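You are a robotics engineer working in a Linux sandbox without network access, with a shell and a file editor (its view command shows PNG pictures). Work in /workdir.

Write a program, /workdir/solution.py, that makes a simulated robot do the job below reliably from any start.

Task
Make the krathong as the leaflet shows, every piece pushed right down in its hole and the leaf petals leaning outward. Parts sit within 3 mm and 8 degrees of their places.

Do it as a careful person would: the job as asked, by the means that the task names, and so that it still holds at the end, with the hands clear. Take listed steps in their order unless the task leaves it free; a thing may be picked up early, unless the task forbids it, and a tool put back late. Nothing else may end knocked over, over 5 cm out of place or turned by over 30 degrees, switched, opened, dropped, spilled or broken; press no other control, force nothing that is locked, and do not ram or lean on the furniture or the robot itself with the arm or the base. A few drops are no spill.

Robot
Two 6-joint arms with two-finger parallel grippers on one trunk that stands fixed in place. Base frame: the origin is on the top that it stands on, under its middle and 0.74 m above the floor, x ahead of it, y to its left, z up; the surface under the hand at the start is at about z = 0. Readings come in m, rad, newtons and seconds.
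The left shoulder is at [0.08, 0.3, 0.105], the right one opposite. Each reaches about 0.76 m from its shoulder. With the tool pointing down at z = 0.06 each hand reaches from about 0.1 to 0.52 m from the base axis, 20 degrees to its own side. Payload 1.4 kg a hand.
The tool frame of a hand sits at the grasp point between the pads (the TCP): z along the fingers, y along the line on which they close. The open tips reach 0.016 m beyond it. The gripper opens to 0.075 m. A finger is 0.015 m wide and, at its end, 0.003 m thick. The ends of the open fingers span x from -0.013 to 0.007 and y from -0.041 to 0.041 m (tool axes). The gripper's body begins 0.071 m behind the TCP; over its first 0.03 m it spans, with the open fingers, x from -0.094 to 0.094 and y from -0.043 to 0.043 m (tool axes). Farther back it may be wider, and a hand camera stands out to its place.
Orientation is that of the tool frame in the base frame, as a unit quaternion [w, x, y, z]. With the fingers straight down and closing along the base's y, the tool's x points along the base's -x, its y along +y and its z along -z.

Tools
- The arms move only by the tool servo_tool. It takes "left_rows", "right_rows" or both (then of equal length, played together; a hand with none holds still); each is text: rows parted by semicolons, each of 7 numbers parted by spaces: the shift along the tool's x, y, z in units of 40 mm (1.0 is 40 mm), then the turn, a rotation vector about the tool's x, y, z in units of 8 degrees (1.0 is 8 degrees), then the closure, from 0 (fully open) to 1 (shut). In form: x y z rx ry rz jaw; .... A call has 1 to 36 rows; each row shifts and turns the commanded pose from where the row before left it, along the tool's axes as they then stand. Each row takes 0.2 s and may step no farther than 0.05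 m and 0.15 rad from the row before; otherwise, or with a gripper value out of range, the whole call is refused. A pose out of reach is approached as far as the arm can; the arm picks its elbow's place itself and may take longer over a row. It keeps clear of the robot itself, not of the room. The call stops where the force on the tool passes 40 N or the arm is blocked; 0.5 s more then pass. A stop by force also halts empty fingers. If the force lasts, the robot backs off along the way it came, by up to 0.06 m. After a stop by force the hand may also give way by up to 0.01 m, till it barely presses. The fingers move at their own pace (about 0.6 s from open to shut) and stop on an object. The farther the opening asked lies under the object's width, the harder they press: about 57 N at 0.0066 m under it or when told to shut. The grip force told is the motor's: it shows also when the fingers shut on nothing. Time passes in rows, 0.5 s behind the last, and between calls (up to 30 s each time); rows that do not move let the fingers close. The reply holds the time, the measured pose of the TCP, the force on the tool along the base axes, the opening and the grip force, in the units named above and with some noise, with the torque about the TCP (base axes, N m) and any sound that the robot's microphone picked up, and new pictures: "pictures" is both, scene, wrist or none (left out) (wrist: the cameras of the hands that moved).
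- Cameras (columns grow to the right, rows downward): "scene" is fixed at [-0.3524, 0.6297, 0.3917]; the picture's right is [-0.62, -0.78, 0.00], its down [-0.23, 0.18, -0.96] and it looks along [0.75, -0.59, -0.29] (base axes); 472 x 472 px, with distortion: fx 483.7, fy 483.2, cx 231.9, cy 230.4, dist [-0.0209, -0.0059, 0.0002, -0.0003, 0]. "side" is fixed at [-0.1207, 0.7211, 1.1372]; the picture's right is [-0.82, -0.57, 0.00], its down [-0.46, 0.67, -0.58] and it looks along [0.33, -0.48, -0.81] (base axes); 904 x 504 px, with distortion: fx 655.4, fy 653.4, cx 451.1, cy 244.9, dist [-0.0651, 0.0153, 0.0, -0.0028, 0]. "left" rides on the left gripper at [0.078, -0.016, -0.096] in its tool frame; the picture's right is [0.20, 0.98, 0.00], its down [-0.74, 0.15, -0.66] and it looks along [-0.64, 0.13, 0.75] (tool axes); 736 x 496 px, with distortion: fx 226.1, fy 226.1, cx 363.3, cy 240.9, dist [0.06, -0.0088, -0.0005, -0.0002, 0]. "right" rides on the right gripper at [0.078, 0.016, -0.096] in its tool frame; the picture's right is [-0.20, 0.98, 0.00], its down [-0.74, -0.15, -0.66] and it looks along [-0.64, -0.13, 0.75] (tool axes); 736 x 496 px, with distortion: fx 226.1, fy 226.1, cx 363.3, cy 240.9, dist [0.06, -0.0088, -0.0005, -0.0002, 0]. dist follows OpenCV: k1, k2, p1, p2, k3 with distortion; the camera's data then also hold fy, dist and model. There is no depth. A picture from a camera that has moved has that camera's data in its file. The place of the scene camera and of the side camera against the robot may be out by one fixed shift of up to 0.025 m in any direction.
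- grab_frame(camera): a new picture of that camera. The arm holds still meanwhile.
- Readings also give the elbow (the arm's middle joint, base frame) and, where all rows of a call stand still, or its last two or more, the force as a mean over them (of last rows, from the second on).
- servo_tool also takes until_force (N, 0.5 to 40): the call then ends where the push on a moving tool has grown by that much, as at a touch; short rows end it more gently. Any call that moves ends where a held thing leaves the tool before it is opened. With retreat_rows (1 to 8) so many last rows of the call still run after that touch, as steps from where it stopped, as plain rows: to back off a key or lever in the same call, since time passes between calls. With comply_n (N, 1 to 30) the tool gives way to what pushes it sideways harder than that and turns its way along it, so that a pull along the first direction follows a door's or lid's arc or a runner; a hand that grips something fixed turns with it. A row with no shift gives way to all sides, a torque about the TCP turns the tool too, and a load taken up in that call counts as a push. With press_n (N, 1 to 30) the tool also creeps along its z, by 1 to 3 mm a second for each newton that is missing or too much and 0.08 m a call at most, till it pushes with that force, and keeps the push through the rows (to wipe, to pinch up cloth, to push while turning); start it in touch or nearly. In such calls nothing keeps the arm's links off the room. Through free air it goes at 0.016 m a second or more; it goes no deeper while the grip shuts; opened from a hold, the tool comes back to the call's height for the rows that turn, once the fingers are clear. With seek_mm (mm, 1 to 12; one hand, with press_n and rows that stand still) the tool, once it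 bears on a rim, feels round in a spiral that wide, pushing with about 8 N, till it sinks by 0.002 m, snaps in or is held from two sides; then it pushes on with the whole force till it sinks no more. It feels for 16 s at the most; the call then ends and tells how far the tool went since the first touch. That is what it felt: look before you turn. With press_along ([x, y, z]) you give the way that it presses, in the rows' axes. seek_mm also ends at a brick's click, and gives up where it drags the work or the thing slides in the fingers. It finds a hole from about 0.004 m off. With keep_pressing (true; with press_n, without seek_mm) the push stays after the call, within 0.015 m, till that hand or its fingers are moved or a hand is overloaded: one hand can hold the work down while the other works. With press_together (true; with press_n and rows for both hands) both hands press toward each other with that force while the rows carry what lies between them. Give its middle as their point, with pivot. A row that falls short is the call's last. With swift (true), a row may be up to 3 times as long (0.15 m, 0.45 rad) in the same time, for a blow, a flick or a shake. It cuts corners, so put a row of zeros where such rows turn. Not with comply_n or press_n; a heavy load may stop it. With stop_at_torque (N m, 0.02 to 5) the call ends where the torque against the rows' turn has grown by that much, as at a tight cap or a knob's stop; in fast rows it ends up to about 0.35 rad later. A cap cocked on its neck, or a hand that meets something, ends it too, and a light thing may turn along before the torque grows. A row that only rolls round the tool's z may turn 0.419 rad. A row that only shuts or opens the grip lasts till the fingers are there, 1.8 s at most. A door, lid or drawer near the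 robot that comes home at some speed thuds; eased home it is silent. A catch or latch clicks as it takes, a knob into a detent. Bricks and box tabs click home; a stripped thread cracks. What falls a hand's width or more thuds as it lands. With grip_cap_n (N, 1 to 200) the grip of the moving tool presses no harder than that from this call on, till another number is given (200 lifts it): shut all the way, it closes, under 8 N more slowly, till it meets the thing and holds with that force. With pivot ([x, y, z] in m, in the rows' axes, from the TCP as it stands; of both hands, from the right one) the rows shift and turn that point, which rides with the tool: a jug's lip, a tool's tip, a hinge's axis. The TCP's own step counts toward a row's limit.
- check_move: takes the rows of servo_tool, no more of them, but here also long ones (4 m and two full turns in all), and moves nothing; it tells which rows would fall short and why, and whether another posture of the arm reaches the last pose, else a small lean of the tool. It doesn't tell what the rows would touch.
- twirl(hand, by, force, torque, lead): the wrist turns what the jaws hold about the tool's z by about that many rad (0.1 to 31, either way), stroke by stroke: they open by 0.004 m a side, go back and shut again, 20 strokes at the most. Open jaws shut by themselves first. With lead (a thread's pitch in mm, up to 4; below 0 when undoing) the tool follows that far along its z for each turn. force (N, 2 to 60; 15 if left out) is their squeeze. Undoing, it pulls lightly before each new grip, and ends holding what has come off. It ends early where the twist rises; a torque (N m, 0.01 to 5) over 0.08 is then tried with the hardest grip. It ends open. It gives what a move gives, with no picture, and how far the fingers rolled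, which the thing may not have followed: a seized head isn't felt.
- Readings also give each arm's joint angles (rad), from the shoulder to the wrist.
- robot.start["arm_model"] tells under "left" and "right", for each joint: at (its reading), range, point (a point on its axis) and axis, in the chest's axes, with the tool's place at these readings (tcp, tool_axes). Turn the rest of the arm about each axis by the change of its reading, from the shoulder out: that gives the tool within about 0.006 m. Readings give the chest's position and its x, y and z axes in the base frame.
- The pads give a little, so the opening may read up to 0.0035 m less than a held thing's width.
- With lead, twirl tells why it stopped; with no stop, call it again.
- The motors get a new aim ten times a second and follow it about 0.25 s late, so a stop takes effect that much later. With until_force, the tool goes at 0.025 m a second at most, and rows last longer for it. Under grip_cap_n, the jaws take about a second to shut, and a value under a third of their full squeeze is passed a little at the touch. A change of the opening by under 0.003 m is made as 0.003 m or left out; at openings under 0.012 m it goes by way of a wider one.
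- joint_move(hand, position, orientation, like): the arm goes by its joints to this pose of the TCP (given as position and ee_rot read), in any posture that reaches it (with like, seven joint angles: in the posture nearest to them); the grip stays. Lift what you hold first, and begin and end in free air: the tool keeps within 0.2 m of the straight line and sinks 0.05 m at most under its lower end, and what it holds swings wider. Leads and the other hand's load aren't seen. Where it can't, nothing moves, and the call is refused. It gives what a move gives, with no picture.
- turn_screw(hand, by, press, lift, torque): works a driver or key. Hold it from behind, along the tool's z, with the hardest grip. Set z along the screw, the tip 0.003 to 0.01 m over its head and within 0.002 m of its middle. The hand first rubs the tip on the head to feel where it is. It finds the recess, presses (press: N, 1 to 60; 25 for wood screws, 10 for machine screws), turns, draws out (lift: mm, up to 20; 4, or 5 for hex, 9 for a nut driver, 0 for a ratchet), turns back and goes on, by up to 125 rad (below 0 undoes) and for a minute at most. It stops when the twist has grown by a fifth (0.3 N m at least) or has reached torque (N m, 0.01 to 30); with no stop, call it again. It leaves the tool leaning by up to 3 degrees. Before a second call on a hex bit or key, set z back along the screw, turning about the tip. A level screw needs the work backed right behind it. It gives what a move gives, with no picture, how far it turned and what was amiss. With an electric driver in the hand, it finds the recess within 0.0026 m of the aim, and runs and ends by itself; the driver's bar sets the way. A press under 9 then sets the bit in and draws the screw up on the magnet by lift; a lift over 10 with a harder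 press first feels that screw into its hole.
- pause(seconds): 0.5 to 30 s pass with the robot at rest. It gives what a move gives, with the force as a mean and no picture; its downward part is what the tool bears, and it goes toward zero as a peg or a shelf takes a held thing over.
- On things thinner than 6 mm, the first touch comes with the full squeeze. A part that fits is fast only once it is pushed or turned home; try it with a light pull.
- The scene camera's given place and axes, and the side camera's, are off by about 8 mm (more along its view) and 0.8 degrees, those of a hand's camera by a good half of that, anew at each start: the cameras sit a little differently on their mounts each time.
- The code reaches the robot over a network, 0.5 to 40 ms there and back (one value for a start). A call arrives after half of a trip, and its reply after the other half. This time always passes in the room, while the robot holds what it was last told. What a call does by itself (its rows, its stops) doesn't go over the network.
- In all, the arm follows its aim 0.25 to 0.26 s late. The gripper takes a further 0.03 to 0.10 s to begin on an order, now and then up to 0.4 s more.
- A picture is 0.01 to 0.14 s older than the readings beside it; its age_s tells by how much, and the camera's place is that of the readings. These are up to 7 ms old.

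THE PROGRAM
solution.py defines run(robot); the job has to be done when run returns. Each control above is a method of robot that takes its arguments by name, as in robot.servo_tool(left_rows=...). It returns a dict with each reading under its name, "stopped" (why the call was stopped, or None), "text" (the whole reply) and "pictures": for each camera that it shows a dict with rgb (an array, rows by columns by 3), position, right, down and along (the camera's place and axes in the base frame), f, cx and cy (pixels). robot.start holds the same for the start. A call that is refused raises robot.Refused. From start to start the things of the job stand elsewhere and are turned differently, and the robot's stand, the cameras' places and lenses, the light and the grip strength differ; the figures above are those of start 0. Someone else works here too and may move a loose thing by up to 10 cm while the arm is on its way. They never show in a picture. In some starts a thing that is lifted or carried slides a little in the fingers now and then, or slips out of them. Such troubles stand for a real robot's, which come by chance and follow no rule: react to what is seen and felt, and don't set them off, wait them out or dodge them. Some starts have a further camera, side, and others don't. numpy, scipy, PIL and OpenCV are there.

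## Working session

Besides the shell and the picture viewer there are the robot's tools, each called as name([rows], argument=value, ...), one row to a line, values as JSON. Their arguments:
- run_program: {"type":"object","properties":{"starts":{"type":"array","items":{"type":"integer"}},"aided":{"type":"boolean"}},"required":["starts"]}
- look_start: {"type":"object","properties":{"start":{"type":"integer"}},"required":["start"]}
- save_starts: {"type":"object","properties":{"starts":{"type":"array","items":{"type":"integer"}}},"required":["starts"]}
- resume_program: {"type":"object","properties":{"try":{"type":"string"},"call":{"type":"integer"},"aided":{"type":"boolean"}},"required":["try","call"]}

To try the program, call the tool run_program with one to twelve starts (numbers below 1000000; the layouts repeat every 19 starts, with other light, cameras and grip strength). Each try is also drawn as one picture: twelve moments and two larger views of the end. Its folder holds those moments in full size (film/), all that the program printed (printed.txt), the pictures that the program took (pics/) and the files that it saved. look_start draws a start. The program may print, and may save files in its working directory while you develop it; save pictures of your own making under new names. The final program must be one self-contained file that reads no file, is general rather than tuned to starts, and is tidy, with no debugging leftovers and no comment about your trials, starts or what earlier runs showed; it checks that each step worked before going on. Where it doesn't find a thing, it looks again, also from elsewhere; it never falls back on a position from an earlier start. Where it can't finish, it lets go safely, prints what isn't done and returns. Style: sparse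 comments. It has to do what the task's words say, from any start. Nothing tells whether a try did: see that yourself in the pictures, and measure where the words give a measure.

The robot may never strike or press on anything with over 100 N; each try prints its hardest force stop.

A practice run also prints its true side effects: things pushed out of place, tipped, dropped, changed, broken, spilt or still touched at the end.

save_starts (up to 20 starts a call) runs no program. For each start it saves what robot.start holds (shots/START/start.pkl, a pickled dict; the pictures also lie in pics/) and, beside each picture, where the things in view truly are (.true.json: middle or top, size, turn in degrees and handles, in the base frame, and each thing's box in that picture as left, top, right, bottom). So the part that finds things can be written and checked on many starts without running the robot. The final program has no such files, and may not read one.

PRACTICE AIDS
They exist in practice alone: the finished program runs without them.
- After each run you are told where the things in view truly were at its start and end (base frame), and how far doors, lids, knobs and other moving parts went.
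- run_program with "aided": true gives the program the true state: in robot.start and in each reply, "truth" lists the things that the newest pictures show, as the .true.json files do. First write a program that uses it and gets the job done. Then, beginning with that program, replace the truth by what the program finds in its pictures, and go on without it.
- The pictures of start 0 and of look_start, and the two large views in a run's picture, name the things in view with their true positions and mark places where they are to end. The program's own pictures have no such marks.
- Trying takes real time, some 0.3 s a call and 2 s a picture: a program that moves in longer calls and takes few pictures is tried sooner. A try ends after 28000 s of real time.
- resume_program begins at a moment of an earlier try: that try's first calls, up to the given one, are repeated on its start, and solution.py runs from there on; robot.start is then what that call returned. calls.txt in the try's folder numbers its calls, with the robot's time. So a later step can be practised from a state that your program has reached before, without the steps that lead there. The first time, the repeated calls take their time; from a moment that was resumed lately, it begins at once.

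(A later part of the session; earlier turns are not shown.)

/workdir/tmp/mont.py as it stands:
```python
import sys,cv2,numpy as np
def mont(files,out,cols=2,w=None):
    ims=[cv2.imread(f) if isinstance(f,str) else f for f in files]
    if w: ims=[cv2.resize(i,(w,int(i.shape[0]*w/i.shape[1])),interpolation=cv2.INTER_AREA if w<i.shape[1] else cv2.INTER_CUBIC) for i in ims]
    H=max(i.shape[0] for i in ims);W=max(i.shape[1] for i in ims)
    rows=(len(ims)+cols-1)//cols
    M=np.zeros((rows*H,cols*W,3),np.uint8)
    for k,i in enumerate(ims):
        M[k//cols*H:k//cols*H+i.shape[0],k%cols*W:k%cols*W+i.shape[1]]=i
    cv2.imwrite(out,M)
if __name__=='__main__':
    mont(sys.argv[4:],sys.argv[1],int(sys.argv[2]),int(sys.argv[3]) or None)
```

run_program(starts=[0], aided=true)

```text
start 0: the program ran to its end; ended at 6 s after 14 calls; force stops 0; side effects: none; picture: runs/002_start0/film.png
truly, at the start (base frame, m): krathong base middle [0.363, 0.012, 0.02], turned -91.0 degrees; marigold flower middle [0.325, -0.245, 0.032], turned -85.0 degrees; marigold flower middle [0.27, -0.305, 0.035], turned -90.0 degrees; marigold flower middle [0.202, -0.343, 0.023], turned 17.0 degrees; globe amaranth flower middle [0.335, -0.129, 0.022], turned -157.0 degrees; globe amaranth flower middle [0.474, -0.338, 0.031], turned -66.0 degrees; globe amaranth flower middle [0.397, -0.434, 0.031], turned -14.0 degrees; folded leaf petal middle [0.141, 0.356, 0.004], turned 114.0 degrees; folded leaf petal middle [0.21, 0.261, 0.013], turned -178.0 degrees; folded leaf petal middle [0.216, 0.162, 0.016], turned -170.0 degrees; folded leaf petal middle [0.339, 0.382, 0.056], turned -87.0 degrees; folded leaf petal middle [0.343, 0.297, 0.056], turned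 -87.0 degrees; folded leaf petal middle [0.341, 0.155, 0.024], turned -12.0 degrees; folded leaf petal middle [0.424, 0.386, 0.056], turned -87.0 degrees; folded leaf petal middle [0.483, 0.322, 0.012], turned 141.0 degrees; folded leaf petal middle [0.38, 0.185, 0.016], turned -162.0 degrees
truly, at the end (base frame, m): krathong base middle [0.363, 0.012, 0.02], turned -91.0 degrees; marigold flower middle [0.325, -0.245, 0.032], turned -85.0 degrees; marigold flower middle [0.27, -0.305, 0.035], turned -90.0 degrees; marigold flower middle [0.202, -0.343, 0.023], turned 17.0 degrees; globe amaranth flower middle [0.335, -0.129, 0.022], turned -157.0 degrees; globe amaranth flower middle [0.474, -0.338, 0.031], turned -66.0 degrees; globe amaranth flower middle [0.397, -0.434, 0.031], turned -14.0 degrees; folded leaf petal middle [0.141, 0.356, 0.004], turned 114.0 degrees; folded leaf petal middle [0.21, 0.261, 0.013], turned -178.0 degrees; folded leaf petal middle [0.216, 0.162, 0.016], turned -170.0 degrees; folded leaf petal middle [0.339, 0.382, 0.056], turned -87.0 degrees; folded leaf petal middle [0.343, 0.297, 0.056], turned -87.0 degrees; folded leaf petal middle [0.341, 0.155, 0.024], turned -12.0 degrees; folded leaf petal middle [0.424, 0.386, 0.056], turned -87.0 degrees; folded leaf petal middle [0.483, 0.322, 0.012], turned 141.0 degrees; folded leaf petal middle [0.38, 0.185, 0.016], turned -162.0 degrees
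othing moved
CMD left [0.46, 0.08, 0.2] [ 0.216  0.085  0.973 -0.019]
time_s: 3.7
left_position: [0.4593, 0.0775, 0.2014]
left_ee_rot: [0.218, 0.089, 0.972, -0.021]
left_ft_force: [-6.2, 2.9, -4.1]
left_moment: [-0.04, -0.06, -0.03]
left_grip_width: 0.0749
left_gripper_force: 0.1
left_joint angles: [0.532, 0.627, 0.0, 0.691, 1.405, 1.716, 0.319]
left_elbow: [0.2109, 0.211, 0.319]
right_position: [0.3985, -0.2966, 0.1191]
right_ee_rot: [-0.014, 0.0, 1.0, 0.002]
right_ft_force: [1.1, -0.2, 1.1]
right_moment: [0.02, -0.02, 0.03]
right_grip_width: 0.0749
right_gripper_force: 0.0
right_joint angles: [0.007, 0.463, 0.0, 1.283, 1.424, 1.566, 0.007]
right_elbow: [0.1981, -0.2989, 0.3409]
chest position: [-0.0001, -0.0001, 0.1051]
chest axes: [[1.0, 0.0, 0.0], [0.0, 1.0, 0.0], [0.0, 0.0, 1.0]]
taken
CMD left [0.48, 0.05, 0.18] [0.301 0.    0.954 0.   ]
time_s: 4.6
left_position: [0.4803, 0.05, 0.1744]
left_ee_rot: [0.293, 0.003, 0.956, 0.004]
left_ft_force: [-0.3, 0.7, -0.6]
left_moment: [0.02, 0.08, -0.04]
left_grip_width: 0.0749
left_gripper_force: 0.1
left_joint angles: [0.606, 0.586, 0.0, 0.916, 1.134, 1.901, 0.515]
left_elbow: [0.1961, 0.206, 0.325]
right_position: [0.3986, -0.2964, 0.1191]
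right_ee_rot: [-0.014, 0.0, 1.0, 0.002]
right_ft_force: [0.6, -0.1, 0.7]
right_moment: [0.01, -0.02, -0.04]
right_grip_width: 0.0749
right_gripper_force: 0.1
right_joint angles: [0.007, 0.463, 0.0, 1.283, 1.424, 1.566, 0.007]
right_elbow: [0.1981, -0.2989, 0.3409]
chest position: [-0.0001, -0.0001, 0.1051]
chest axes: [[1.0, 0.0, 0.0], [0.0, 1.0, 0.0], [0.0, 0.0, 1.0]]
taken
refused it found no way there; nothing moved
refused it found no way there; nothing moved
CMD left [0.36, 0.01, 0.1] [0.    0.259 0.966 0.   ]
time_s: 5.5
left_position: [0.3604, 0.0088, 0.0954]
left_ee_rot: [0.005, 0.259, 0.966, -0.004]
left_ft_force: [4.3, -5.0, 1.3]
left_moment: [0.09, -0.07, 0.08]
left_grip_width: 0.0749
left_gripper_force: 0.0
left_joint angles: [0.745, 0.805, 0.0, 0.815, 1.51, 1.569, 0.222]
left_elbow: [0.2142, 0.1571, 0.2879]
right_position: [0.3986, -0.2965, 0.1191]
right_ee_rot: [-0.014, 0.0, 1.0, 0.002]
right_ft_force: [1.0, 0.5, 1.2]
right_moment: [0.0, 0.02, -0.05]
right_grip_width: 0.0749
right_gripper_force: 0.0
right_joint angles: [0.007, 0.463, 0.0, 1.283, 1.424, 1.566, 0.007]
right_elbow: [0.1981, -0.2989, 0.3409]
chest position: [-0.0001, -0.0001, 0.1051]
chest axes: [[1.0, 0.0, 0.0], [0.0, 1.0, 0.0], [0.0, 0.0, 1.0]]
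taken
refused it found no way there; nothing moved
```

```bash
cd /workdir; ls -R runs | head -60; head -c 7000 runs/002_start0/printed.txt; cat runs/002_start0/calls.txt
```

```text
runs:
002_start0

runs/002_start0:
calls.txt
film
film.png
log.pkl
pics
printed.txt
solution.py

runs/002_start0/film:
00_0s.png
01_0s.png
02_6s.png
03_6s.png
04_6s.png
05_6s.png
06_6s.png
07_6s.png
08_6s.png
09_6s.png
10_6s.png
11_6s.png

runs/002_start0/pics:
000_left.json
000_left.png
000_right.json
000_right.png
000_scene.json
000_scene.png
000_side.json
000_side.png
005_left.json
005_left.png
007_left.json
007_left.png
012_left.json
012_left.png
014_scene.json
014_scene.png
015_side.json
015_side.png
['Refused', 'start']
[{'name': 'krathong base', 'centre': [0.363, 0.012, 0.02], 'size': [0.183, 0.186, 0.04], 'yaw': -91.0, 'tilt': 0, 'foot_top_z': [0.0, 0.04]}, {'name': 'marigold flower', 'centre': [0.325, -0.245, 0.032], 'size': [0.037, 0.037, 0.045], 'yaw': -85.0, 'tilt': 0, 'foot_top_z': [0.009, 0.054]}, {'name': 'marigold flower', 'centre': [0.27, -0.305, 0.035], 'size': [0.037, 0.037, 0.045], 'yaw': -90.0, 'tilt': 0, 'foot_top_z': [0.012, 0.057]}, {'name': 'marigold flower', 'centre': [0.202, -0.343, 0.023], 'size': [0.037, 0.037, 0.045], 'yaw': 17.0, 'tilt': 0, 'foot_top_z': [0.0, 0.045]}, {'name': 'globe amaranth flower', 'centre': [0.335, -0.129, 0.022], 'size': [0.025, 0.025, 0.043], 'yaw': -157.0, 'tilt': 0, 'foot_top_z': [0.0, 0.043]}, {'name': 'globe amaranth flower', 'centre': [0.474, -0.338, 0.031], 'size': [0.025, 0.025, 0.043], 'yaw': -66.0, 'tilt': 0, 'foot_top_z': [0.009, 0.052]}, {'name': 'globe amaranth flower', 'centre': [0.397, -0.434, 0.031], 'size': [0.025, 0.025, 0.043], 'yaw': -14.0, 'tilt': 0, 'foot_top_z': [0.009, 0.052]}, {'name': 'folded leaf petal', 'centre':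 [0.141, 0.356, 0.004], 'size': [0.047, 0.025, 0.087], 'yaw': 114.0, 'tilt': 78, 'foot_top_z': [-0.018, 0.026]}, {'name': 'folded leaf petal', 'centre': [0.21, 0.261, 0.013], 'size': [0.047, 0.025, 0.087], 'yaw': -178.0, 'tilt': 78, 'foot_top_z': [-0.009, 0.035]}, {'name': 'folded leaf petal', 'centre': [0.216, 0.162, 0.016], 'size': [0.047, 0.025, 0.087], 'yaw': -170.0, 'tilt': 107, 'foot_top_z': [-0.009, 0.04]}, {'name': 'folded leaf petal', 'centre': [0.339, 0.382, 0.056], 'size': [0.047, 0.025, 0.087], 'yaw': -87.0, 'tilt': 0, 'foot_top_z': [0.012, 0.099]}, {'name': 'folded leaf petal', 'centre': [0.343, 0.297, 0.056], 'size': [0.047, 0.025, 0.087], 'yaw': -87.0, 'tilt': 0, 'foot_top_z': [0.012, 0.099]}, {'name': 'folded leaf petal', 'centre': [0.341, 0.155, 0.024], 'size': [0.047, 0.025, 0.087], 'yaw': -12.0, 'tilt': 49, 'foot_top_z': [-0.014, 0.061]}, {'name': 'folded leaf petal', 'centre': [0.424, 0.386, 0.056], 'size': [0.047, 0.025, 0.087], 'yaw': -87.0, 'tilt': 0, 'foot_top_z': [0.012, 0.099]}, {'name': 'folded leaf petal', 'centre': [0.483, 0.322, 0.012], 'size': [0.047, 0.025, 0.087], 'yaw': 141.0, 'tilt': 118, 'foot_top_z': [-0.025, 0.05]}, {'name': 'folded leaf petal', 'centre': [0.38, 0.185, 0.016], 'size': [0.047, 0.025, 0.087], 'yaw': -162.0, 'tilt': 107, 'foot_top_z': [-0.009, 0.04]}]
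time_s: 2.6
left_position: [0.3981, 0.2956, 0.1113]
left_ee_rot: [-0.008, 0.002, 1.0, -0.004]
left_ft_force: [0.0, 0.0, -0.2]
left_mean force: [-0.19, -0.12, -0.16]
left_moment: [-0.03, -0.04, -0.03]
left_grip_width: 0.0749
left_gripper_force: 0.0
left_joint angles: [0.009, 0.447, 0.0, 1.333, 1.377, 1.562, 0.005]
left_elbow: [0.1941, 0.2992, 0.3429]
right_position: [0.3986, -0.2962, 0.119]
right_ee_rot: [-0.014, -0.001, 1.0, 0.002]
right_ft_force: [-0.9, 0.0, 0.2]
right_mean force: [0.18, -0.07, -0.16]
right_moment: [0.0, -0.01, 0.02]
right_grip_width: 0.0749
right_gripper_force: 0.1
right_joint angles: [0.009, 0.463, 0.0, 1.283, 1.424, 1.566, 0.007]
right_elbow: [0.1981, -0.2989, 0.3409]
chest position: [-0.0001, -0.0001, 0.1051]
chest axes: [[1.0, 0.0, 0.0], [0.0, 1.0, 0.0], [0.0, 0.0, 1.0]]
refused it found no way there; nothing moved
refused it found no way there; nothing moved
CMD left [0.46, 0.08, 0.2] [ 0.216  0.085  0.973 -0.019]
time_s: 3.7
left_position: [0.4593, 0.0775, 0.2014]
left_ee_rot: [0.218, 0.089, 0.972, -0.021]
left_ft_force: [-6.2, 2.9, -4.1]
left_moment: [-0.04, -0.06, -0.03]
left_grip_width: 0.0749
left_gripper_force: 0.1
left_joint angles: [0.532, 0.627, 0.0, 0.691, 1.405, 1.716, 0.319]
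left_elbow: [0.2109, 0.211, 0.319]
right_position: [0.3985, -0.2966, 0.1191]
right_ee_rot: [-0.014, 0.0, 1.0, 0.002]
right_ft_force: [1.1, -0.2, 1.1]
right_moment: [0.02, -0.02, 0.03]
right_grip_width: 0.0749
right_gripper_force: 0.0
right_joint angles: [0.007, 0.463, 0.0, 1.283, 1.424, 1.566, 0.007]
right_elbow: [0.1981, -0.2989, 0.3409]
chest position: [-0.0001, -0.0001, 0.1051]
chest axes: [[1.0, 0.0, 0.0], [0.0, 1.0, 0.0], [0.0, 0.0, 1.0]]
taken
CMD left [0.48, 0.05, 0.18] [0.301 0.    0.954 0.   ]
time_s: 4.6
left_position: [0.4803, 0.05, 0.1744]
left_ee_rot: [0.293, 0.003, 0.956, 0.004]
left_ft_force: [-0.3, 0.7, -0.6]
left_moment: [0.02, 0.08, -0.04]
left_grip_width: 0.0749
left_gripper_force: 0.1
left_joint angles: [0.606, 0.586, 0.0, 0.916, 1.134, 1.901, 0.515]
left_elbow: [0.1961, 0.206, 0.325]
right_position: [0.3986, -0.2964, 0.1191]
right_ee_rot: [-0.014, 0.0, 1.0, 0.002]
right_ft_force: [0.6, -0.1, 0.7]
right_moment: [0.01, -0.02, -0.04]
right_grip_width: 0.0749
right_gripper_force: 0.1
right_joint angles: [0.007, 0.463, 0.0, 1.283, 1.424, 1.566, 0.007]
right_elbow: [0.1981, -0.2989, 0.3409]
chest position: [-0.0001, -0.0001, 0.1051]
chest axes: [[1.0, 0.0, 0.0], [0.0, 1.0, 0.0], [0.0, 0.0, 1.0]]
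taken
refused it found no way there; nothing moved
refused it found no way there; nothing moved
CMD left [0.36, 0.01, 0.1] [0.    0.259 0.966 0.   ]
time_s: 5.5
left_position: [0.3604, 0.0088, 0.0954]
left_ee_rot: [0.005, 0.259, 0.966, -0.004]
left_ft_force: [4.3, -5.0, 1.3]
left_moment: [0.09, -0.07, 0.08]
left_grip_width: 0.0749
left_gripper_force: 0.0
left_joint angles: [0.745, 0.805, 0.0, 0.815, 1.51, 1.569, 0.222]
left_elbow: [0.2142, 0.1571, 0.2879]
right_position: [0.3986, -0.2965, 0.1191]
right_ee_rot: [-0.014, 0.0, 1.0, 0.002]
right_ft_force: [1.0, 0.5, 1.2]
right_moment: [0.0, 0.02, -0.05]
right_grip_width: 0.0749
right_gripper_force: 0.0
right_joint angles: [0.007, 0.463, 0.0, 1.283, 1.424, 1.566, 0.007]
right_elbow: [0.1981, -0.2989, 0.3409]
chest position: [-0.0001, -0.0001, 0.1051]
chest axes: [[1.0, 0.0, 0.0], [0.0, 1.0, 0.0], [0.0, 0.0, 1.0]]
taken
refused it found no way there; nothing moved
1 2.6 s pause
2 3.7 s joint_move
3 3.7 s grab_frame
4 4.6 s joint_move
5 4.6 s grab_frame
6 5.5 s joint_move
7 5.5 s grab_frame
8 5.5 s grab_frame
9 5.6 s grab_frame
```

```bash
cd /workdir; python3 - <<'E'
import cv2,sys
sys.path.insert(0,'tmp')
from mont import mont
a=[cv2.rotate(cv2.imread(f'runs/002_start0/pics/{n}_left.png'),cv2.ROTATE_180) for n in('005','007','012')]
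mont(a[:2],'tmp/m.png',1,1472)
mont(a[2:],'tmp/m2.png',1,1472)
E
```

```text
(no output)
```

View /workdir/tmp/m.png

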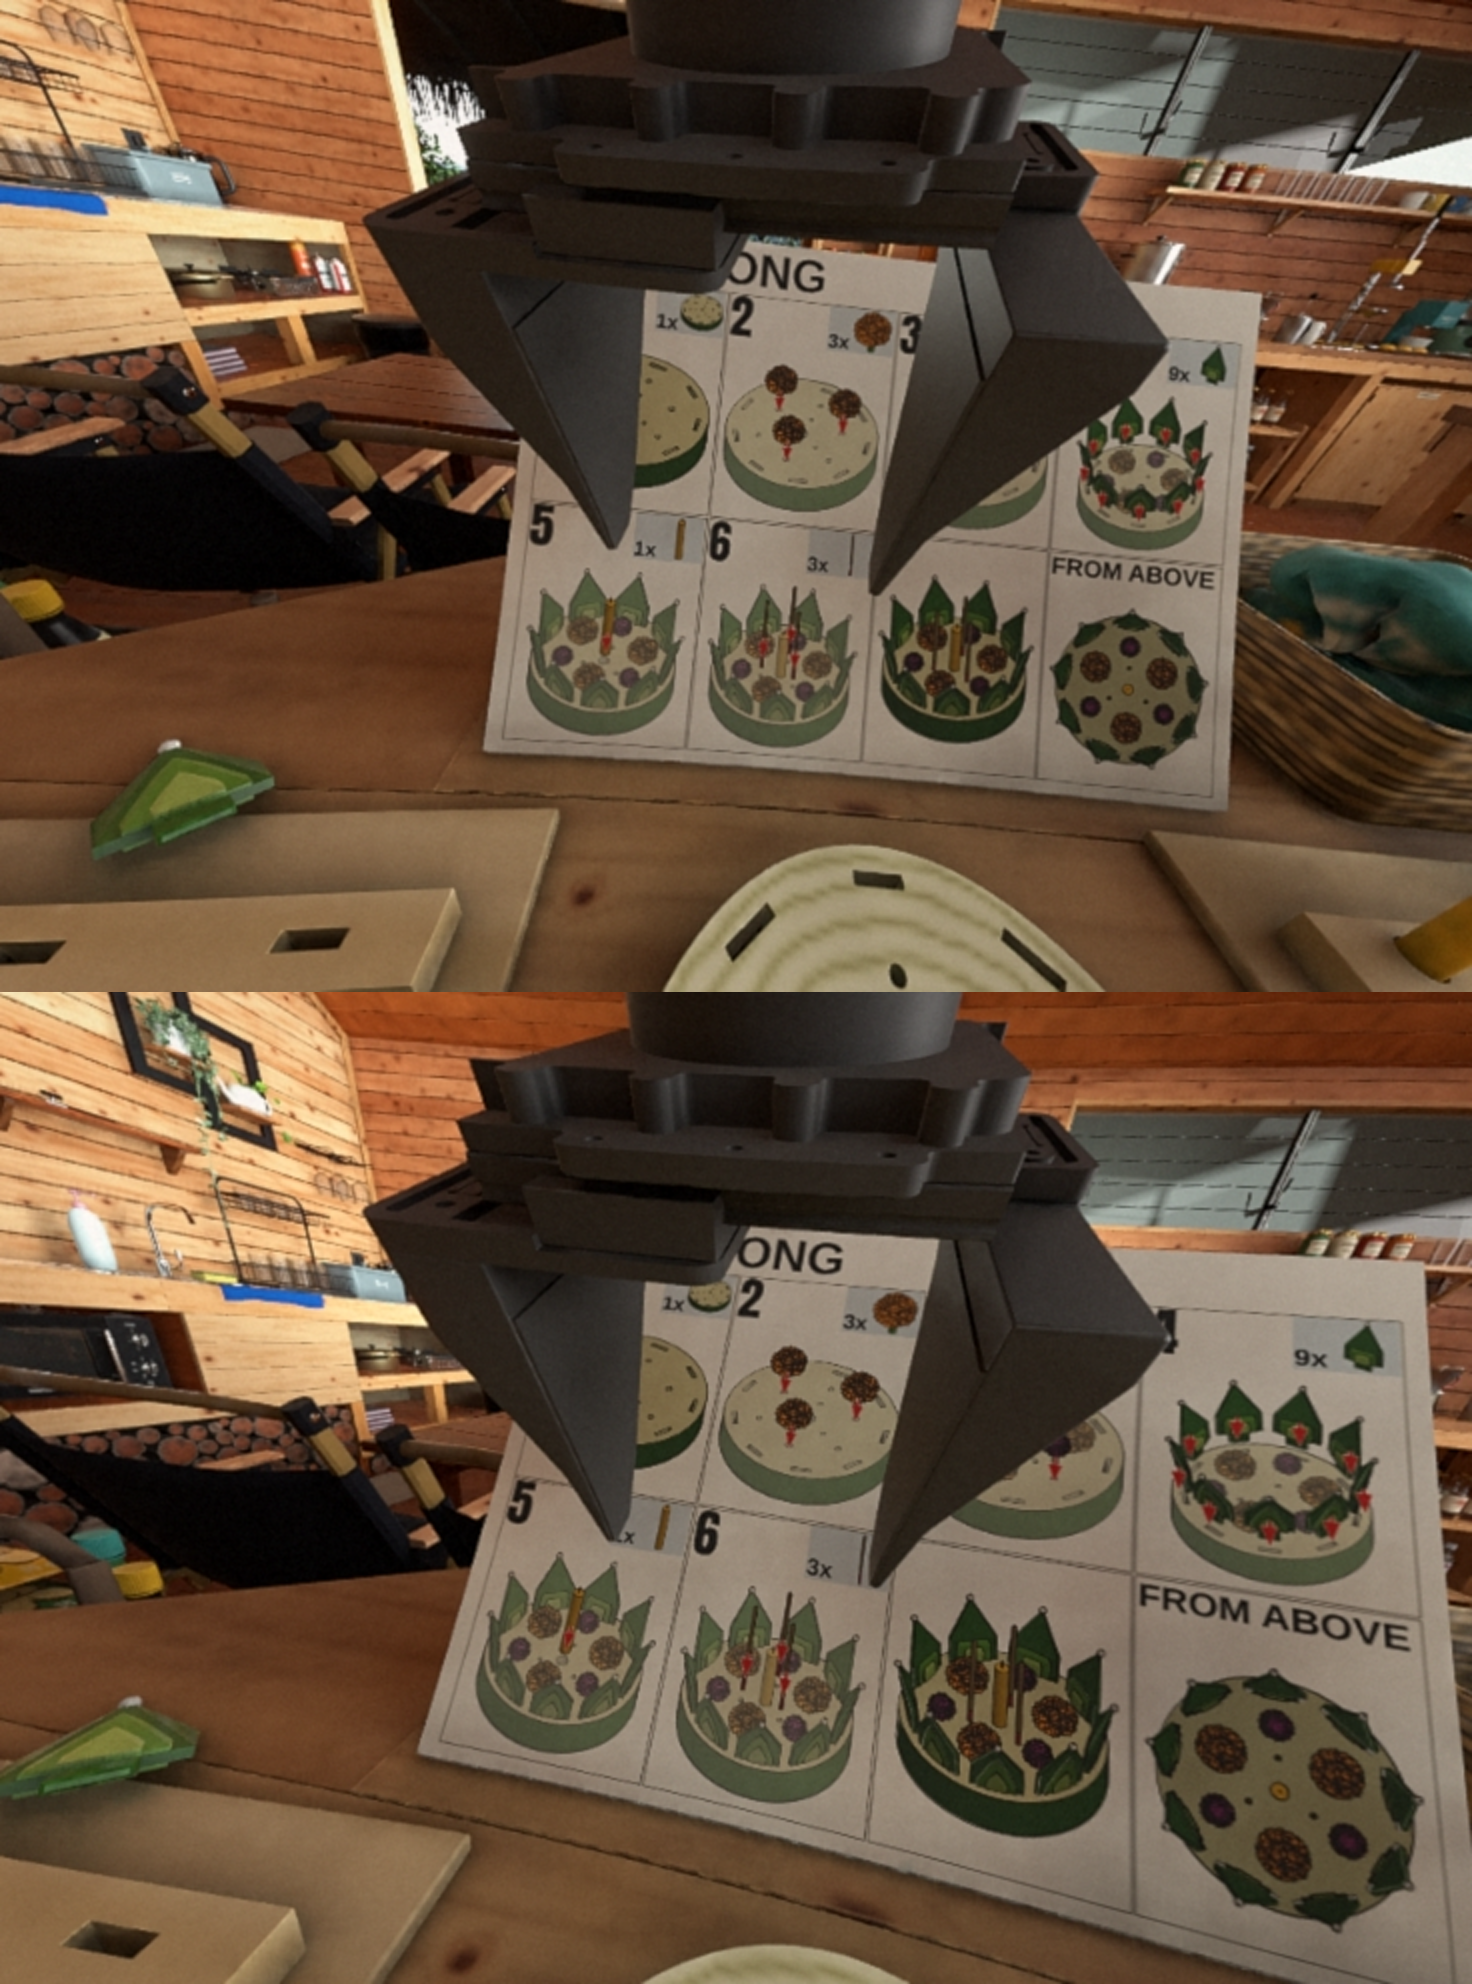

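View /workdir/tmp/m2.png

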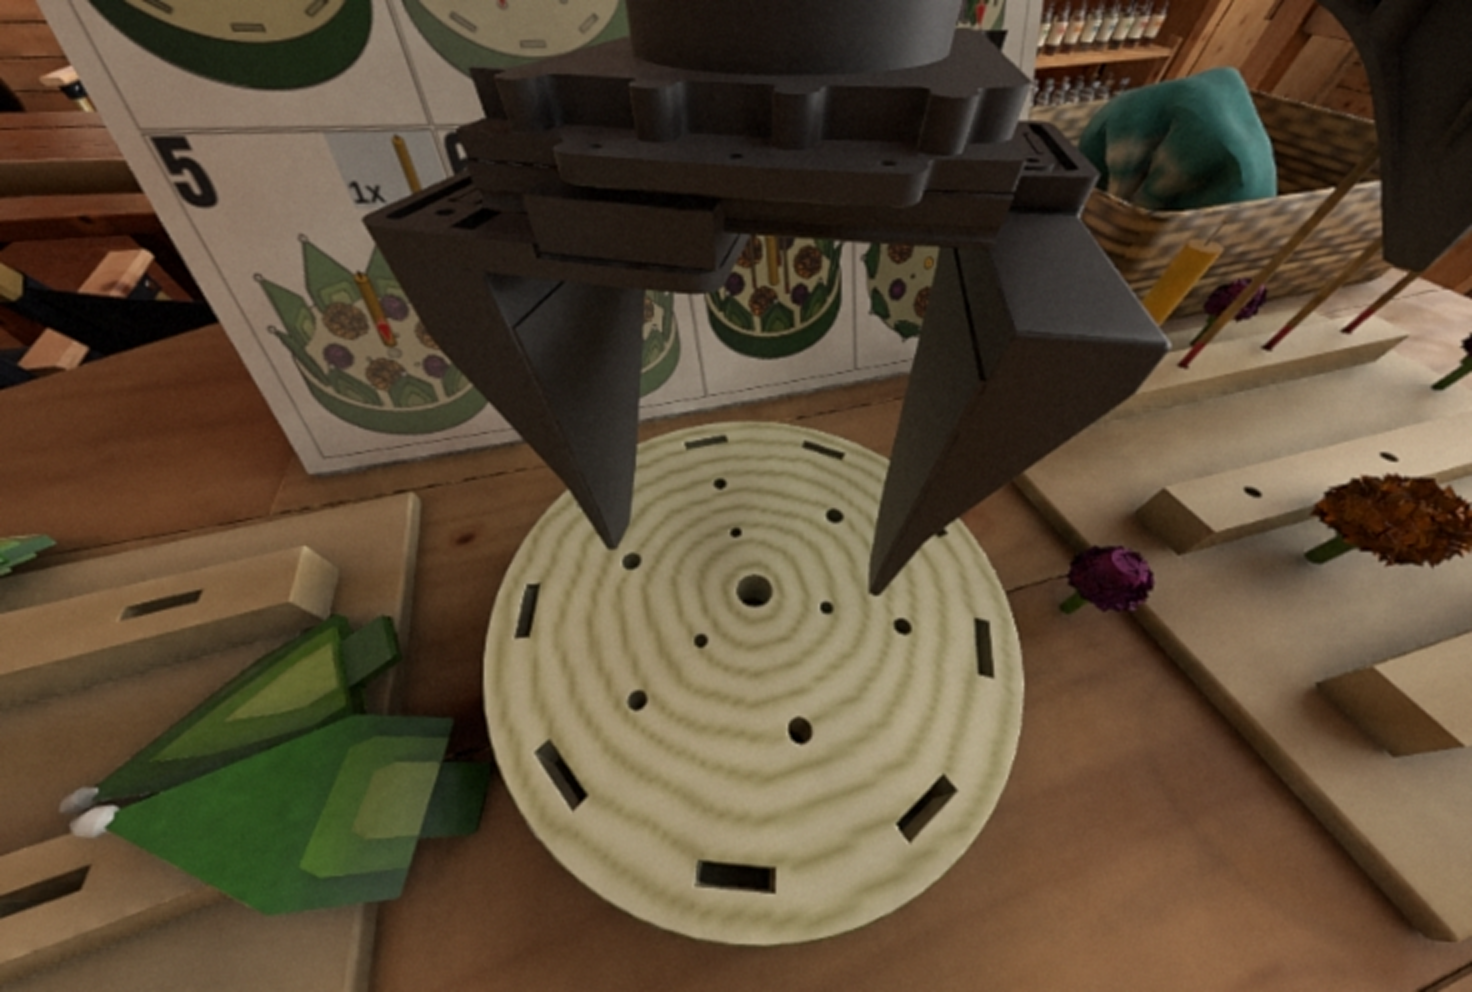

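```bash
cd /workdir
cat > tmp/kin.py <<'E'
import numpy as np, pickle
from scipy.spatial.transform import Rotation as Rot
np.set_printoptions(precision=4,suppress=True,linewidth=150)
def fk(m,q,chest):
    at=np.array(m['at']);T=np.eye(4);pts=[];ax=[]
    for i in [0,1,3,4,5,6]:
        a=np.array(m['axis'][i]);a/=np.linalg.norm(a);p=np.array(m['point'][i])
        pts.append(T[:3,:3]@p+T[:3,3]+chest);ax.append(T[:3,:3]@a)
        R=Rot.from_rotvec(a*(q[i]-at[i])).as_matrix();E=np.eye(4);E[:3,:3]=R;E[:3,3]=p-R@p
        T=T@E
    M=np.eye(4);M[:3,:3]=np.array(m['tool_axes']).T;M[:3,3]=m['tcp']
    T=T@M;T[:3,3]+=chest
    return T,np.array(pts),np.array(ax)
for s in (0,1,2,5,7):
  d=pickle.load(open(f'shots/{s}/start.pkl','rb'))
  print(s,d['chest position'],d['chest axes'],d['left_position'],d['right_position'])
  for h in('left','right'):
    m=d['arm_model'][h]
    T,p,a=fk(m,[0,0,0,np.pi/2,0,np.pi/2,0],np.array(d['chest position']))
    if s<2: print(h,T[:3],'\n',np.c_[p,a])
    else: print(h,T[:3,3],p[0])
  for c in('left','right'):
    P=d['pictures'][c];q=d[c+'_ee_rot'];R=Rot.from_quat([q[1],q[2],q[3],q[0]]).as_matrix()
    print(c,R.T@(P['position']-d[c+'_position']),R.T@P['along'],R.T@P['right'],P['f'],P['fy'],P['cx'],P['cy'],P['dist'],P['rgb'].shape)
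E
python3 tmp/kin.py
```

```text
0 [-0.0001, -0.0001, 0.1051] [[1.0, 0.0, 0.0], [0.0, 1.0, 0.0], [0.0, 0.0, 1.0]] [0.3981, 0.2958, 0.1113] [0.3985, -0.2964, 0.1191]
left [[-0.      0.0001  1.      0.5652]
 [ 0.      1.     -0.0001  0.2998]
 [-1.      0.0001 -0.      0.3852]] 
 [[ 0.0599  0.2999  0.0642  0.      0.     -1.    ]
 [ 0.0799  0.2998  0.1051  0.      1.      0.    ]
 [ 0.0798  0.2999  0.3691  0.      1.     -0.    ]
 [ 0.3248  0.2999  0.4291  0.      1.      0.    ]
 [ 0.3988  0.2998  0.4687 -0.     -0.      1.    ]
 [ 0.4341  0.2998  0.4292 -1.      0.0001  0.    ]]
right [[ 0.0002 -0.0001  1.      0.5651]
 [ 0.      1.      0.0001 -0.3   ]
 [-1.     -0.      0.0002  0.3852]] 
 [[ 0.0599 -0.3001  0.0642  0.      0.      1.    ]
 [ 0.0799 -0.3     0.1051 -0.0001  1.      0.    ]
 [ 0.0798 -0.3001  0.3691 -0.0001  1.      0.    ]
 [ 0.3249 -0.3001  0.4291 -0.0001  1.      0.    ]
 [ 0.3988 -0.3     0.4686  0.0002 -0.     -1.    ]
 [ 0.4341 -0.3001  0.4291  1.      0.0001  0.0002]]
left [ 0.0791 -0.0157 -0.0966] [-0.644   0.1338  0.7532] [ 0.2026  0.9793 -0.0007] 226.1 226.1 363.3 240.9 [ 0.06   -0.0088 -0.0005 -0.0002  0.    ] (496, 736, 3)
right [ 0.0773  0.0174 -0.0954] [-0.6433 -0.1314  0.7543] [-0.2028  0.9793 -0.0024] 226.1 226.1 363.3 240.9 [ 0.06   -0.0088 -0.0005 -0.0002  0.    ] (496, 736, 3)
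1 [-0.0001, -0.0001, 0.1049] [[1.0, 0.0, 0.0], [0.0, 1.0, 0.0], [0.0, 0.0, 1.0]] [0.399, 0.2968, 0.112] [0.3987, -0.2969, 0.1189]
left [[ 0.0001 -0.      1.      0.5651]
 [-0.0001  1.      0.0001  0.2999]
 [-1.     -0.0001  0.0001  0.385 ]] 
 [[ 0.0599  0.2999  0.064   0.      0.     -1.    ]
 [ 0.0799  0.2998  0.1049 -0.      1.      0.    ]
 [ 0.0799  0.2999  0.3689 -0.      1.     -0.    ]
 [ 0.3248  0.2999  0.429  -0.      1.      0.    ]
 [ 0.3988  0.2999  0.4685 -0.0001 -0.      1.    ]
 [ 0.4341  0.2999  0.429  -1.     -0.0001 -0.0001]]
right [[-0.0001  0.0001  1.      0.5652]
 [ 0.      1.     -0.0001 -0.3002]
 [-1.      0.0001  0.      0.3849]] 
 [[ 0.0599 -0.3001  0.064   0.      0.      1.    ]
 [ 0.0799 -0.3001  0.1049  0.      1.      0.    ]
 [ 0.0799 -0.3001  0.3689  0.      1.      0.    ]
 [ 0.3249 -0.3001  0.4289  0.      1.     -0.    ]
 [ 0.3988 -0.3001  0.4684 -0.     -0.     -1.    ]
 [ 0.4342 -0.3001  0.429   1.     -0.0001  0.    ]]
left [ 0.079  -0.016  -0.0965] [-0.6429  0.1344  0.754 ] [ 0.2039  0.979  -0.0007] 226.1 226.1 363.3 240.9 [ 0.06   -0.0088 -0.0005 -0.0002  0.    ] (496, 736, 3)
right [ 0.0748  0.0169 -0.0919] [-0.6437 -0.1324  0.7538] [-0.2016  0.9794 -0.0001] 226.1 226.1 363.3 240.9 [ 0.06   -0.0088 -0.0005 -0.0002  0.    ] (496, 736, 3)
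2 [-0.0001, 0.0001, 0.105] [[1.0, 0.0, 0.0], [0.0, 1.0, 0.0], [0.0, 0.0, 1.0]] [0.3991, 0.2965, 0.1026] [0.2064, -0.5193, 0.1186]
left [0.5652 0.3001 0.385 ] [0.0599 0.3001 0.0641]
right [ 0.5652 -0.2999  0.385 ] [ 0.0599 -0.2999  0.0641]
left [ 0.0788 -0.0162 -0.0966] [-0.644   0.1333  0.7534] [ 0.2021  0.9794 -0.0005] 226.1 226.1 363.3 240.9 [ 0.06   -0.0088 -0.0005 -0.0002  0.    ] (496, 736, 3)
right [ 0.0782  0.0169 -0.0961] [-0.6437 -0.1336  0.7535] [-0.2035  0.9791 -0.0002] 226.1 226.1 363.3 240.9 [ 0.06   -0.0088 -0.0005 -0.0002  0.    ] (496, 736, 3)
5 [0.0001, -0.0002, 0.105] [[1.0, 0.0, 0.0], [0.0, 1.0, 0.0], [0.0, 0.0, 1.0]] [0.3983, 0.2962, 0.1238] [0.3976, -0.2964, 0.1248]
left [0.5654 0.2998 0.3849] [0.0601 0.2998 0.0641]
right [ 0.5654 -0.3002  0.385 ] [ 0.0601 -0.3002  0.0641]
left [ 0.0778 -0.0168 -0.0969] [-0.6428  0.1327  0.7544] [0.2036 0.9791 0.0013] 226.1 226.1 363.3 240.9 [ 0.06   -0.0088 -0.0005 -0.0002  0.    ] (496, 736, 3)
right [ 0.0788  0.0156 -0.0958] [-0.6438 -0.1333  0.7534] [-0.2013  0.9796  0.0013] 226.1 226.1 363.3 240.9 [ 0.06   -0.0088 -0.0005 -0.0002  0.    ] (496, 736, 3)
7 [0.0, 0.0, 0.105] [[1.0, 0.0, 0.0], [0.0, 1.0, 0.0], [0.0, 0.0, 1.0]] [0.3957, 0.2965, 0.1164] [0.2379, -0.4969, 0.1177]
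left [0.5653 0.3    0.385 ] [0.06   0.3    0.0641]
right [ 0.5653 -0.3     0.3851] [ 0.06   -0.3     0.0641]
left [ 0.0791 -0.016  -0.0964] [-0.6422  0.1349  0.7547] [ 0.203   0.9792 -0.0025] 226.1 226.1 363.3 240.9 [ 0.06   -0.0088 -0.0005 -0.0002  0.    ] (496, 736, 3)
right [ 0.0779  0.0171 -0.0958] [-0.6417 -0.1325  0.7555] [-0.2035  0.9791 -0.0012] 226.1 226.1 363.3 240.9 [ 0.06   -0.0088 -0.0005 -0.0002  0.    ] (496, 736, 3)
```

```bash
cd /workdir; mkdir -p src; cat > src/kin.py <<'E'
import time

import cv2
import numpy as np
from scipy import ndimage, optimize
from scipy.spatial.transform import Rotation

HANDS = ('left', 'right')
SIDE = {'left': 1.0, 'right': -1.0}
OTHER = {'left': 'right', 'right': 'left'}
EX, EY, EZ = np.eye(3)


def unit(v):
    v = np.asarray(v, float)
    return v / (np.linalg.norm(v, axis=-1, keepdims=True) + 1e-12)


def rot(v):
    return cv2.Rodrigues(np.asarray(v, float))[0]


def rotvec(R):
    return Rotation.from_matrix(R[:3, :3]).as_rotvec()


def pose(R=np.eye(3), p=(0, 0, 0)):
    T = np.eye(4)
    T[:3, :3] = R
    T[:3, 3] = p
    return T


def inv(T):
    return pose(T[:3, :3].T, -T[:3, :3].T @ T[:3, 3])


def apply(T, P):
    return np.asarray(P) @ T[:3, :3].T + T[:3, 3]


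def twist(x):
    return pose(rot(x[3:6]), x[:3])


def shifted(T, d):
    return pose(T[:3, :3], T[:3, 3] + d)


def frame(z, x):
    z = unit(z)
    x = unit(x - z * np.dot(x, z))
    return np.column_stack([x, np.cross(z, x), z])


def polar(a):
    return np.array([np.cos(a), np.sin(a), 0.0])


def wrap(a):
    return (a + np.pi) % (2 * np.pi) - np.pi


def gap(A, B):
    return np.linalg.norm(A[:3, 3] - B[:3, 3]), np.linalg.norm(rotvec(A[:3, :3].T @ B[:3, :3]))


def blend(A, B, s):
    R = A[:3, :3] @ rot(s * rotvec(A[:3, :3].T @ B[:3, :3]))
    return pose(R, A[:3, 3] + s * (B[:3, 3] - A[:3, 3]))


# ---------------------------------------------------------------- kinematics

Q_LOW = np.array([-2.583, -1.535, 0.035, -1.535, 0.035, -2.059])
Q_HIGH = np.array([3.019, 2.059, 3.054, 1.535, 3.106, 2.059])
UPPER, FORE, FORE_UP, WRIST, HAND, CRANK = 0.264, 0.245, 0.06, 0.074, 0.1664, 0.044
SHOULDER_R, SHOULDER_Z = 0.02, 0.105
TOOL_AT_REST = np.array([[0, 0, 1.0], [0, 1, 0], [-1, 0, 0]])


def foot(hand):
    return np.array([0.06, 0.3 * SIDE[hand], 0.0])


def chain(hand, q):
    """Tool pose, and a point and the axis of each joint."""
    s = SIDE[hand]
    R1 = rot(-s * q[0] * EZ)
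    R2 = R1 @ rot(q[1] * EY)
    R3 = R1 @ rot((q[1] + q[2] - np.pi / 2) * EY)
    R4 = R3 @ rot(q[3] * EY)
    R5 = R4 @ rot(s * (q[4] - np.pi / 2) * EZ)
    R6 = R5 @ rot(-s * q[5] * EX)
    p1 = foot(hand)
    p2 = p1 + R1 @ [SHOULDER_R, 0, SHOULDER_Z]
    p3 = p2 + R2 @ [0, 0, UPPER]
    p4 = p3 + R3 @ [FORE, 0, FORE_UP]
    p5 = p4 + R4[:, 0] * WRIST
    tool = pose(R6 @ TOOL_AT_REST, p5 + R6 @ [HAND, 0, -CRANK])
    y = R1[:, 1]
    return tool, np.array([p1, p2, p3, p4, p5, p5]), np.array([-s * EZ, y, y, y, s * R4[:, 2], -s * R5[:, 0]])


def fk(hand, q):
    return chain(hand, q)[0]


def ik(hand, T):
    """Joint angles for tool poses (..., 4, 4); NaN where out of reach."""
    s = SIDE[hand]
    x, z = T[..., :3, 0], T[..., :3, 2]
    w = T[..., :3, 3] - CRANK * x - HAND * z - foot(hand)
    az = np.arctan2(w[..., 1], w[..., 0])
    c, n = np.cos(az), np.sin(az)
    zf, zs = z[..., 0] * c + z[..., 1] * n, z[..., 1] * c - z[..., 0] * n
    pitch = np.arctan2(-z[..., 2], zf)
    yaw = np.arcsin(np.clip(zs, -1, 1))
    cp, sp = np.cos(pitch), np.sin(pitch)
    r = np.hypot(w[..., 0], w[..., 1]) - SHOULDER_R - WRIST * cp
    h = w[..., 2] - SHOULDER_Z + WRIST * sp
    fore, d = np.hypot(FORE, FORE_UP), np.hypot(r, h)
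    with np.errstate(invalid='ignore'):
        q2 = np.arctan2(r, h) - np.arccos((UPPER ** 2 + d ** 2 - fore ** 2) / (2 * UPPER * d))
        bend = np.arccos((d ** 2 - UPPER ** 2 - fore ** 2) / (2 * UPPER * fore))
    q3 = bend + np.arctan2(FORE_UP, FORE)
    q4 = wrap(pitch - (q2 + q3 - np.pi / 2))
    up = np.stack([sp * c, sp * n, cp], -1)
    q6 = -s * np.arctan2((x * np.cross(up, z)).sum(-1), -(x * up).sum(-1))
    return np.stack([-s * az, q2, q3, q4, np.pi / 2 + s * yaw, q6], -1)


def slack(q):
    """How far the nearest joint is from its limit; the wrist is kept off its singular ends."""
    m = np.minimum(q - Q_LOW, Q_HIGH - q)
    m[..., 4] -= 0.2
    m[..., 2] = np.minimum(m[..., 2], q[..., 2] - 0.45)
    return np.nan_to_num(m, nan=-1.0).min(-1)
E
cat > tmp/t_kin.py <<'E'
exec(open('src/kin.py').read())
import pickle
np.set_printoptions(precision=4,suppress=True,linewidth=150)
for g in pickle.load(open('runs/002_start0/log.pkl','rb'))[:1]: print(g.keys())
for h,q,p in [('left',[0.532, 0.627, 0.691, 1.405, 1.716, 0.319],[0.4593, 0.0775, 0.2014]),('left',[0.606, 0.586, 0.916, 1.134, 1.901, 0.515],[0.4803, 0.05, 0.1744]),('left',[0.745, 0.805, 0.815, 1.51, 1.569, 0.222],[0.3604, 0.0088, 0.0954])]:
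    T=fk(h,q);print(T[:3,3]-p,ik(h,T)-q,Rotation.from_matrix(T[:3,:3]).as_quat())
for s in (2,7,0):
    d=pickle.load(open(f'shots/{s}/start.pkl','rb'));q=np.delete(d['right_joint angles'],2);T=fk('right',q)
    print(q,T[:3,3]-d['right_position'],Rotation.from_matrix(T[:3,:3]).as_quat(),d['right_ee_rot'],ik('right',T)-q)
for s in range(19):
    d=pickle.load(open(f'shots/{s}/start.pkl','rb'));print(s,d['left_position'],d['right_position'])
E
python3 tmp/t_kin.py
```

```text
dict_keys(['stopped', 'text', 'taken', 'truth', 'pictures'])
[-0.0004 -0.0002 -0.0001] [ 0.  0.  0. -0.  0.  0.] [ 0.0887  0.9717 -0.0209  0.218 ]
[ 0.0001 -0.0006  0.0001] [ 0. -0.  0.  0. -0.  0.] [0.0024 0.9559 0.0036 0.2936]
[-0.      0.0006 -0.0004] [ 0. -0.  0. -0.  0.  0.] [ 0.2585  0.966  -0.0035  0.0047]
[-0.848  0.066  1.784  1.288  1.585 -0.848] [-0.0001  0.     -0.    ] [ 0.      1.     -0.006  -0.0041] [-0.004, 0.0, 1.0, -0.006] [ 0. -0.  0.  0.  0.  0.]
[-0.724  0.091  1.759  1.29   1.573 -0.724] [-0.0001  0.0003 -0.    ] [ 0.      1.     -0.0014 -0.0001] [0.0, 0.0, 1.0, -0.002] [ 0.  0. -0.  0.  0.  0.]
[0.007 0.463 1.283 1.426 1.566 0.007] [-0.0002 -0.0001 -0.0005] [ 0.      0.9999  0.0023 -0.0152] [-0.014, 0.0, 1.0, 0.002] [ 0.  0.  0. -0.  0.  0.]
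0 [0.3981, 0.2958, 0.1113] [0.3985, -0.2964, 0.1191]
1 [0.399, 0.2968, 0.112] [0.3987, -0.2969, 0.1189]
2 [0.3991, 0.2965, 0.1026] [0.2064, -0.5193, 0.1186]
3 [0.3973, 0.297, 0.1226] [0.3978, -0.3043, 0.1229]
4 [0.3984, 0.2963, 0.1158] [0.2398, -0.4981, 0.1204]
5 [0.3983, 0.2962, 0.1238] [0.3976, -0.2964, 0.1248]
6 [0.3977, 0.2962, 0.1133] [0.3969, -0.2959, 0.1204]
7 [0.3957, 0.2965, 0.1164] [0.2379, -0.4969, 0.1177]
8 [0.3984, 0.2965, 0.1123] [0.3987, -0.2967, 0.119]
9 [0.397, 0.2965, 0.1127] [0.3992, -0.2962, 0.1189]
10 [0.3965, 0.2965, 0.1115] [0.3984, -0.2965, 0.1192]
11 [0.3987, 0.2963, 0.1065] [0.3987, -0.303, 0.1196]
12 [0.3971, 0.2964, 0.1154] [0.395, -0.2965, 0.1225]
13 [0.3971, 0.2963, 0.1229] [0.3978, -0.2987, 0.1229]
14 [0.3989, 0.2964, 0.1103] [0.3986, -0.2964, 0.1174]
15 [0.3975, 0.2962, 0.1117] [0.3989, -0.2963, 0.118]
16 [0.3976, 0.2956, 0.1256] [0.3983, -0.2968, 0.1265]
17 [0.3993, 0.2943, 0.1176] [0.3884, -0.2227, 0.1236]
18 [0.3982, 0.2961, 0.1156] [0.3979, -0.304, 0.1221]
```

```bash
cd /workdir; cat > src/exp_base.py <<'E'

import pickle
def read_pose(r, h):
    q = r[h + '_ee_rot']
    return pose(Rotation.from_quat([q[1], q[2], q[3], q[0]]).as_matrix(), r[h + '_position'])
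def cam_pose(P):
    R = np.column_stack([P['right'], P['down'], P['along']])
    return pose(Rotation.from_matrix(R).as_matrix(), P['position'])
class X:
    def __init__(s, robot):
        s.robot = robot; s.r = robot.start
        s.cmd = {h: read_pose(s.r, h) for h in HANDS}
        s.jaw = {h: 0.0 for h in HANDS}
        s.mount = {h: inv(read_pose(s.r, h)) @ cam_pose(s.r['pictures'][h]) for h in HANDS} if 'pictures' in s.r and 'left' in s.r['pictures'] else None
        s.log = []
    def T(s, h): return read_pose(s.r, h)
    def q(s, h): return np.delete(s.r[h + '_joint angles'], 2)
    def play(s, h, poses, **kw):
        for i in range(0, len(poses), 36):
            rows = []
            for P in poses[i:i + 36]:
                D = inv(s.cmd[h]) @ P
                rows.append(' '.join('%.5f' % v for v in [*D[:3, 3] / .04, *rotvec(D) / np.radians(8), s.jaw[h]]))
                s.cmd[h] = P
            s.r = s.robot.servo_tool(**{h + '_rows': '; '.join(rows)}, **kw)
            if s.r['stopped']:
                print('STOPPED', s.r['stopped']); break
        return s.r
    def line(s, h, T, step=.03, hold=0, **kw):
        d, a = gap(s.cmd[h], T); n = max(1, int(np.ceil(max(d / step, a / .12))))
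        A = s.cmd[h]
        return s.play(h, [blend(A, T, (k + 1) / n) for k in range(n)] + [T] * hold, **kw)
    def joint(s, h, T, hold=1):
        a, b = ik(h, s.cmd[h]), ik(h, T)
        assert slack(b) > -0.1, b
        for n in range(1, 200):
            P = [fk(h, a + (b - a) * k / n) for k in range(n + 1)]
            if all(gap(u, v)[0] < .04 and gap(u, v)[1] < .13 for u, v in zip(P, P[1:])): break
        return s.play(h, P[1:] + [T] * hold)
    def grip(s, h, jaw, **kw):
        s.jaw[h] = jaw
        return s.play(h, [s.cmd[h]], **kw)
    def pic(s, c, tag=''):
        g = s.robot.grab_frame(camera=c); P = dict(g['pictures'][c])
        rgb = P.pop('rgb')
        P['png'] = cv2.imencode('.png', rgb[..., ::-1])[1]
        P.update(cam=c, tag=tag, truth=g.get('truth'), r={k: v for k, v in s.r.items() if k not in ('pictures', 'truth')}, cmd=dict(s.cmd))
        s.log.append(P); return P
    def save(s): pickle.dump(s.log, open('log.pkl', 'wb'))
def look_pose(h, mount, c, t, pix=(0, -.25), roll=0.):
    """Tool pose that puts the camera at c with t at the normalised image point pix."""
    d = unit(np.asarray(t) - c); k = unit([pix[0], pix[1], 1])
    fwd = unit((np.asarray(t) - foot(h)) * [1, 1, 0])
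    R = frame(d, rot(roll * d) @ (fwd + EZ * 1.0)) @ frame(k, EY).T
    return pose(R, c) @ inv(mount)
BODY = np.array([[0,y,.016] for y in (-.04,.04)] + [[x,y,z] for x in(-.09,0.) for y in(-.07,.07) for z in(-.06,-.11)] + [[.094,y,z] for y in(-.035,.035) for z in(-.08,-.12)])
E
cat > src/exp2.py <<'E'
def run(robot):
    x = X(robot); np.set_printoptions(precision=2, suppress=True, linewidth=150)
    base = np.array([t for t in robot.start['truth'] if 'base' in t['name']][0]['centre']) + [0, 0, .02]
    park = {h: fk(h, [-.3, .1, 1.3, 1.2, 1.57, 0]) for h in HANDS}
    for h in HANDS:
        x.joint(h, park[h]); print('park', h, (x.T(h) - park[h])[:3, 3] * 1e3)
    rng = np.random.default_rng(1)
    for h in HANDS:
        n = 0
        while n < 22:
            az = rng.uniform(-np.pi, np.pi); el = rng.uniform(.55, 1.45); d = rng.uniform(.16, .3)
            c = base + d * (np.cos(el) * polar(az) + np.sin(el) * EZ)
            T = look_pose(h, x.mount[h], c, base, (rng.uniform(-.4, .4), rng.uniform(-.55, -.15)), rng.uniform(-1.5, 1.5))
            q = ik(h, T)
            if slack(q) < .05: continue
            a = ik(h, x.cmd[h])
            B = np.array([apply(fk(h, a + (q - a) * k / 10), BODY) for k in range(11)]).reshape(-1, 3)
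            if B[:, 2].min() < .12 or B[:, 0].max() > .53 or (B[:, 1] * SIDE[h]).min() < -.22: continue
            x.joint(h, T); x.pic(h, 'base'); n += 1
            print(h, q, 'dq deg', np.degrees(x.q(h) - q), 'dp', (x.T(h) - T)[:3, 3] * 1e3)
        x.joint(h, park[h])
    h = 'left'
    T = pose(rot(-.6 * EZ) @ rot(-.3 * EY) @ np.diag([-1., 1, -1]), base + [0, .02, .07])
    x.joint(h, shifted(T, [0, 0, .03])); x.line(h, T)
    def show(tag): print(tag, 'cmd', (x.cmd[h] - T)[:3, 3] * 1e3, 'meas', (x.T(h) - T)[:3, 3] * 1e3, np.degrees(rotvec(x.T(h) @ inv(T))), x.r[h + '_ft_force'], x.r['time_s'])
    show('arr')
    for k in range(3): x.play(h, [x.cmd[h]] * 2); show('zero')
    for ax in range(3):
        for sg in [1] * 6 + [-1] * 12 + [1] * 6:
            x.play(h, [shifted(x.cmd[h], np.eye(3)[ax] * .001 * sg)]); show('step')
    x.save()
E
cat src/kin.py src/exp_base.py src/exp2.py > solution.py
```

```text
(no output)
```

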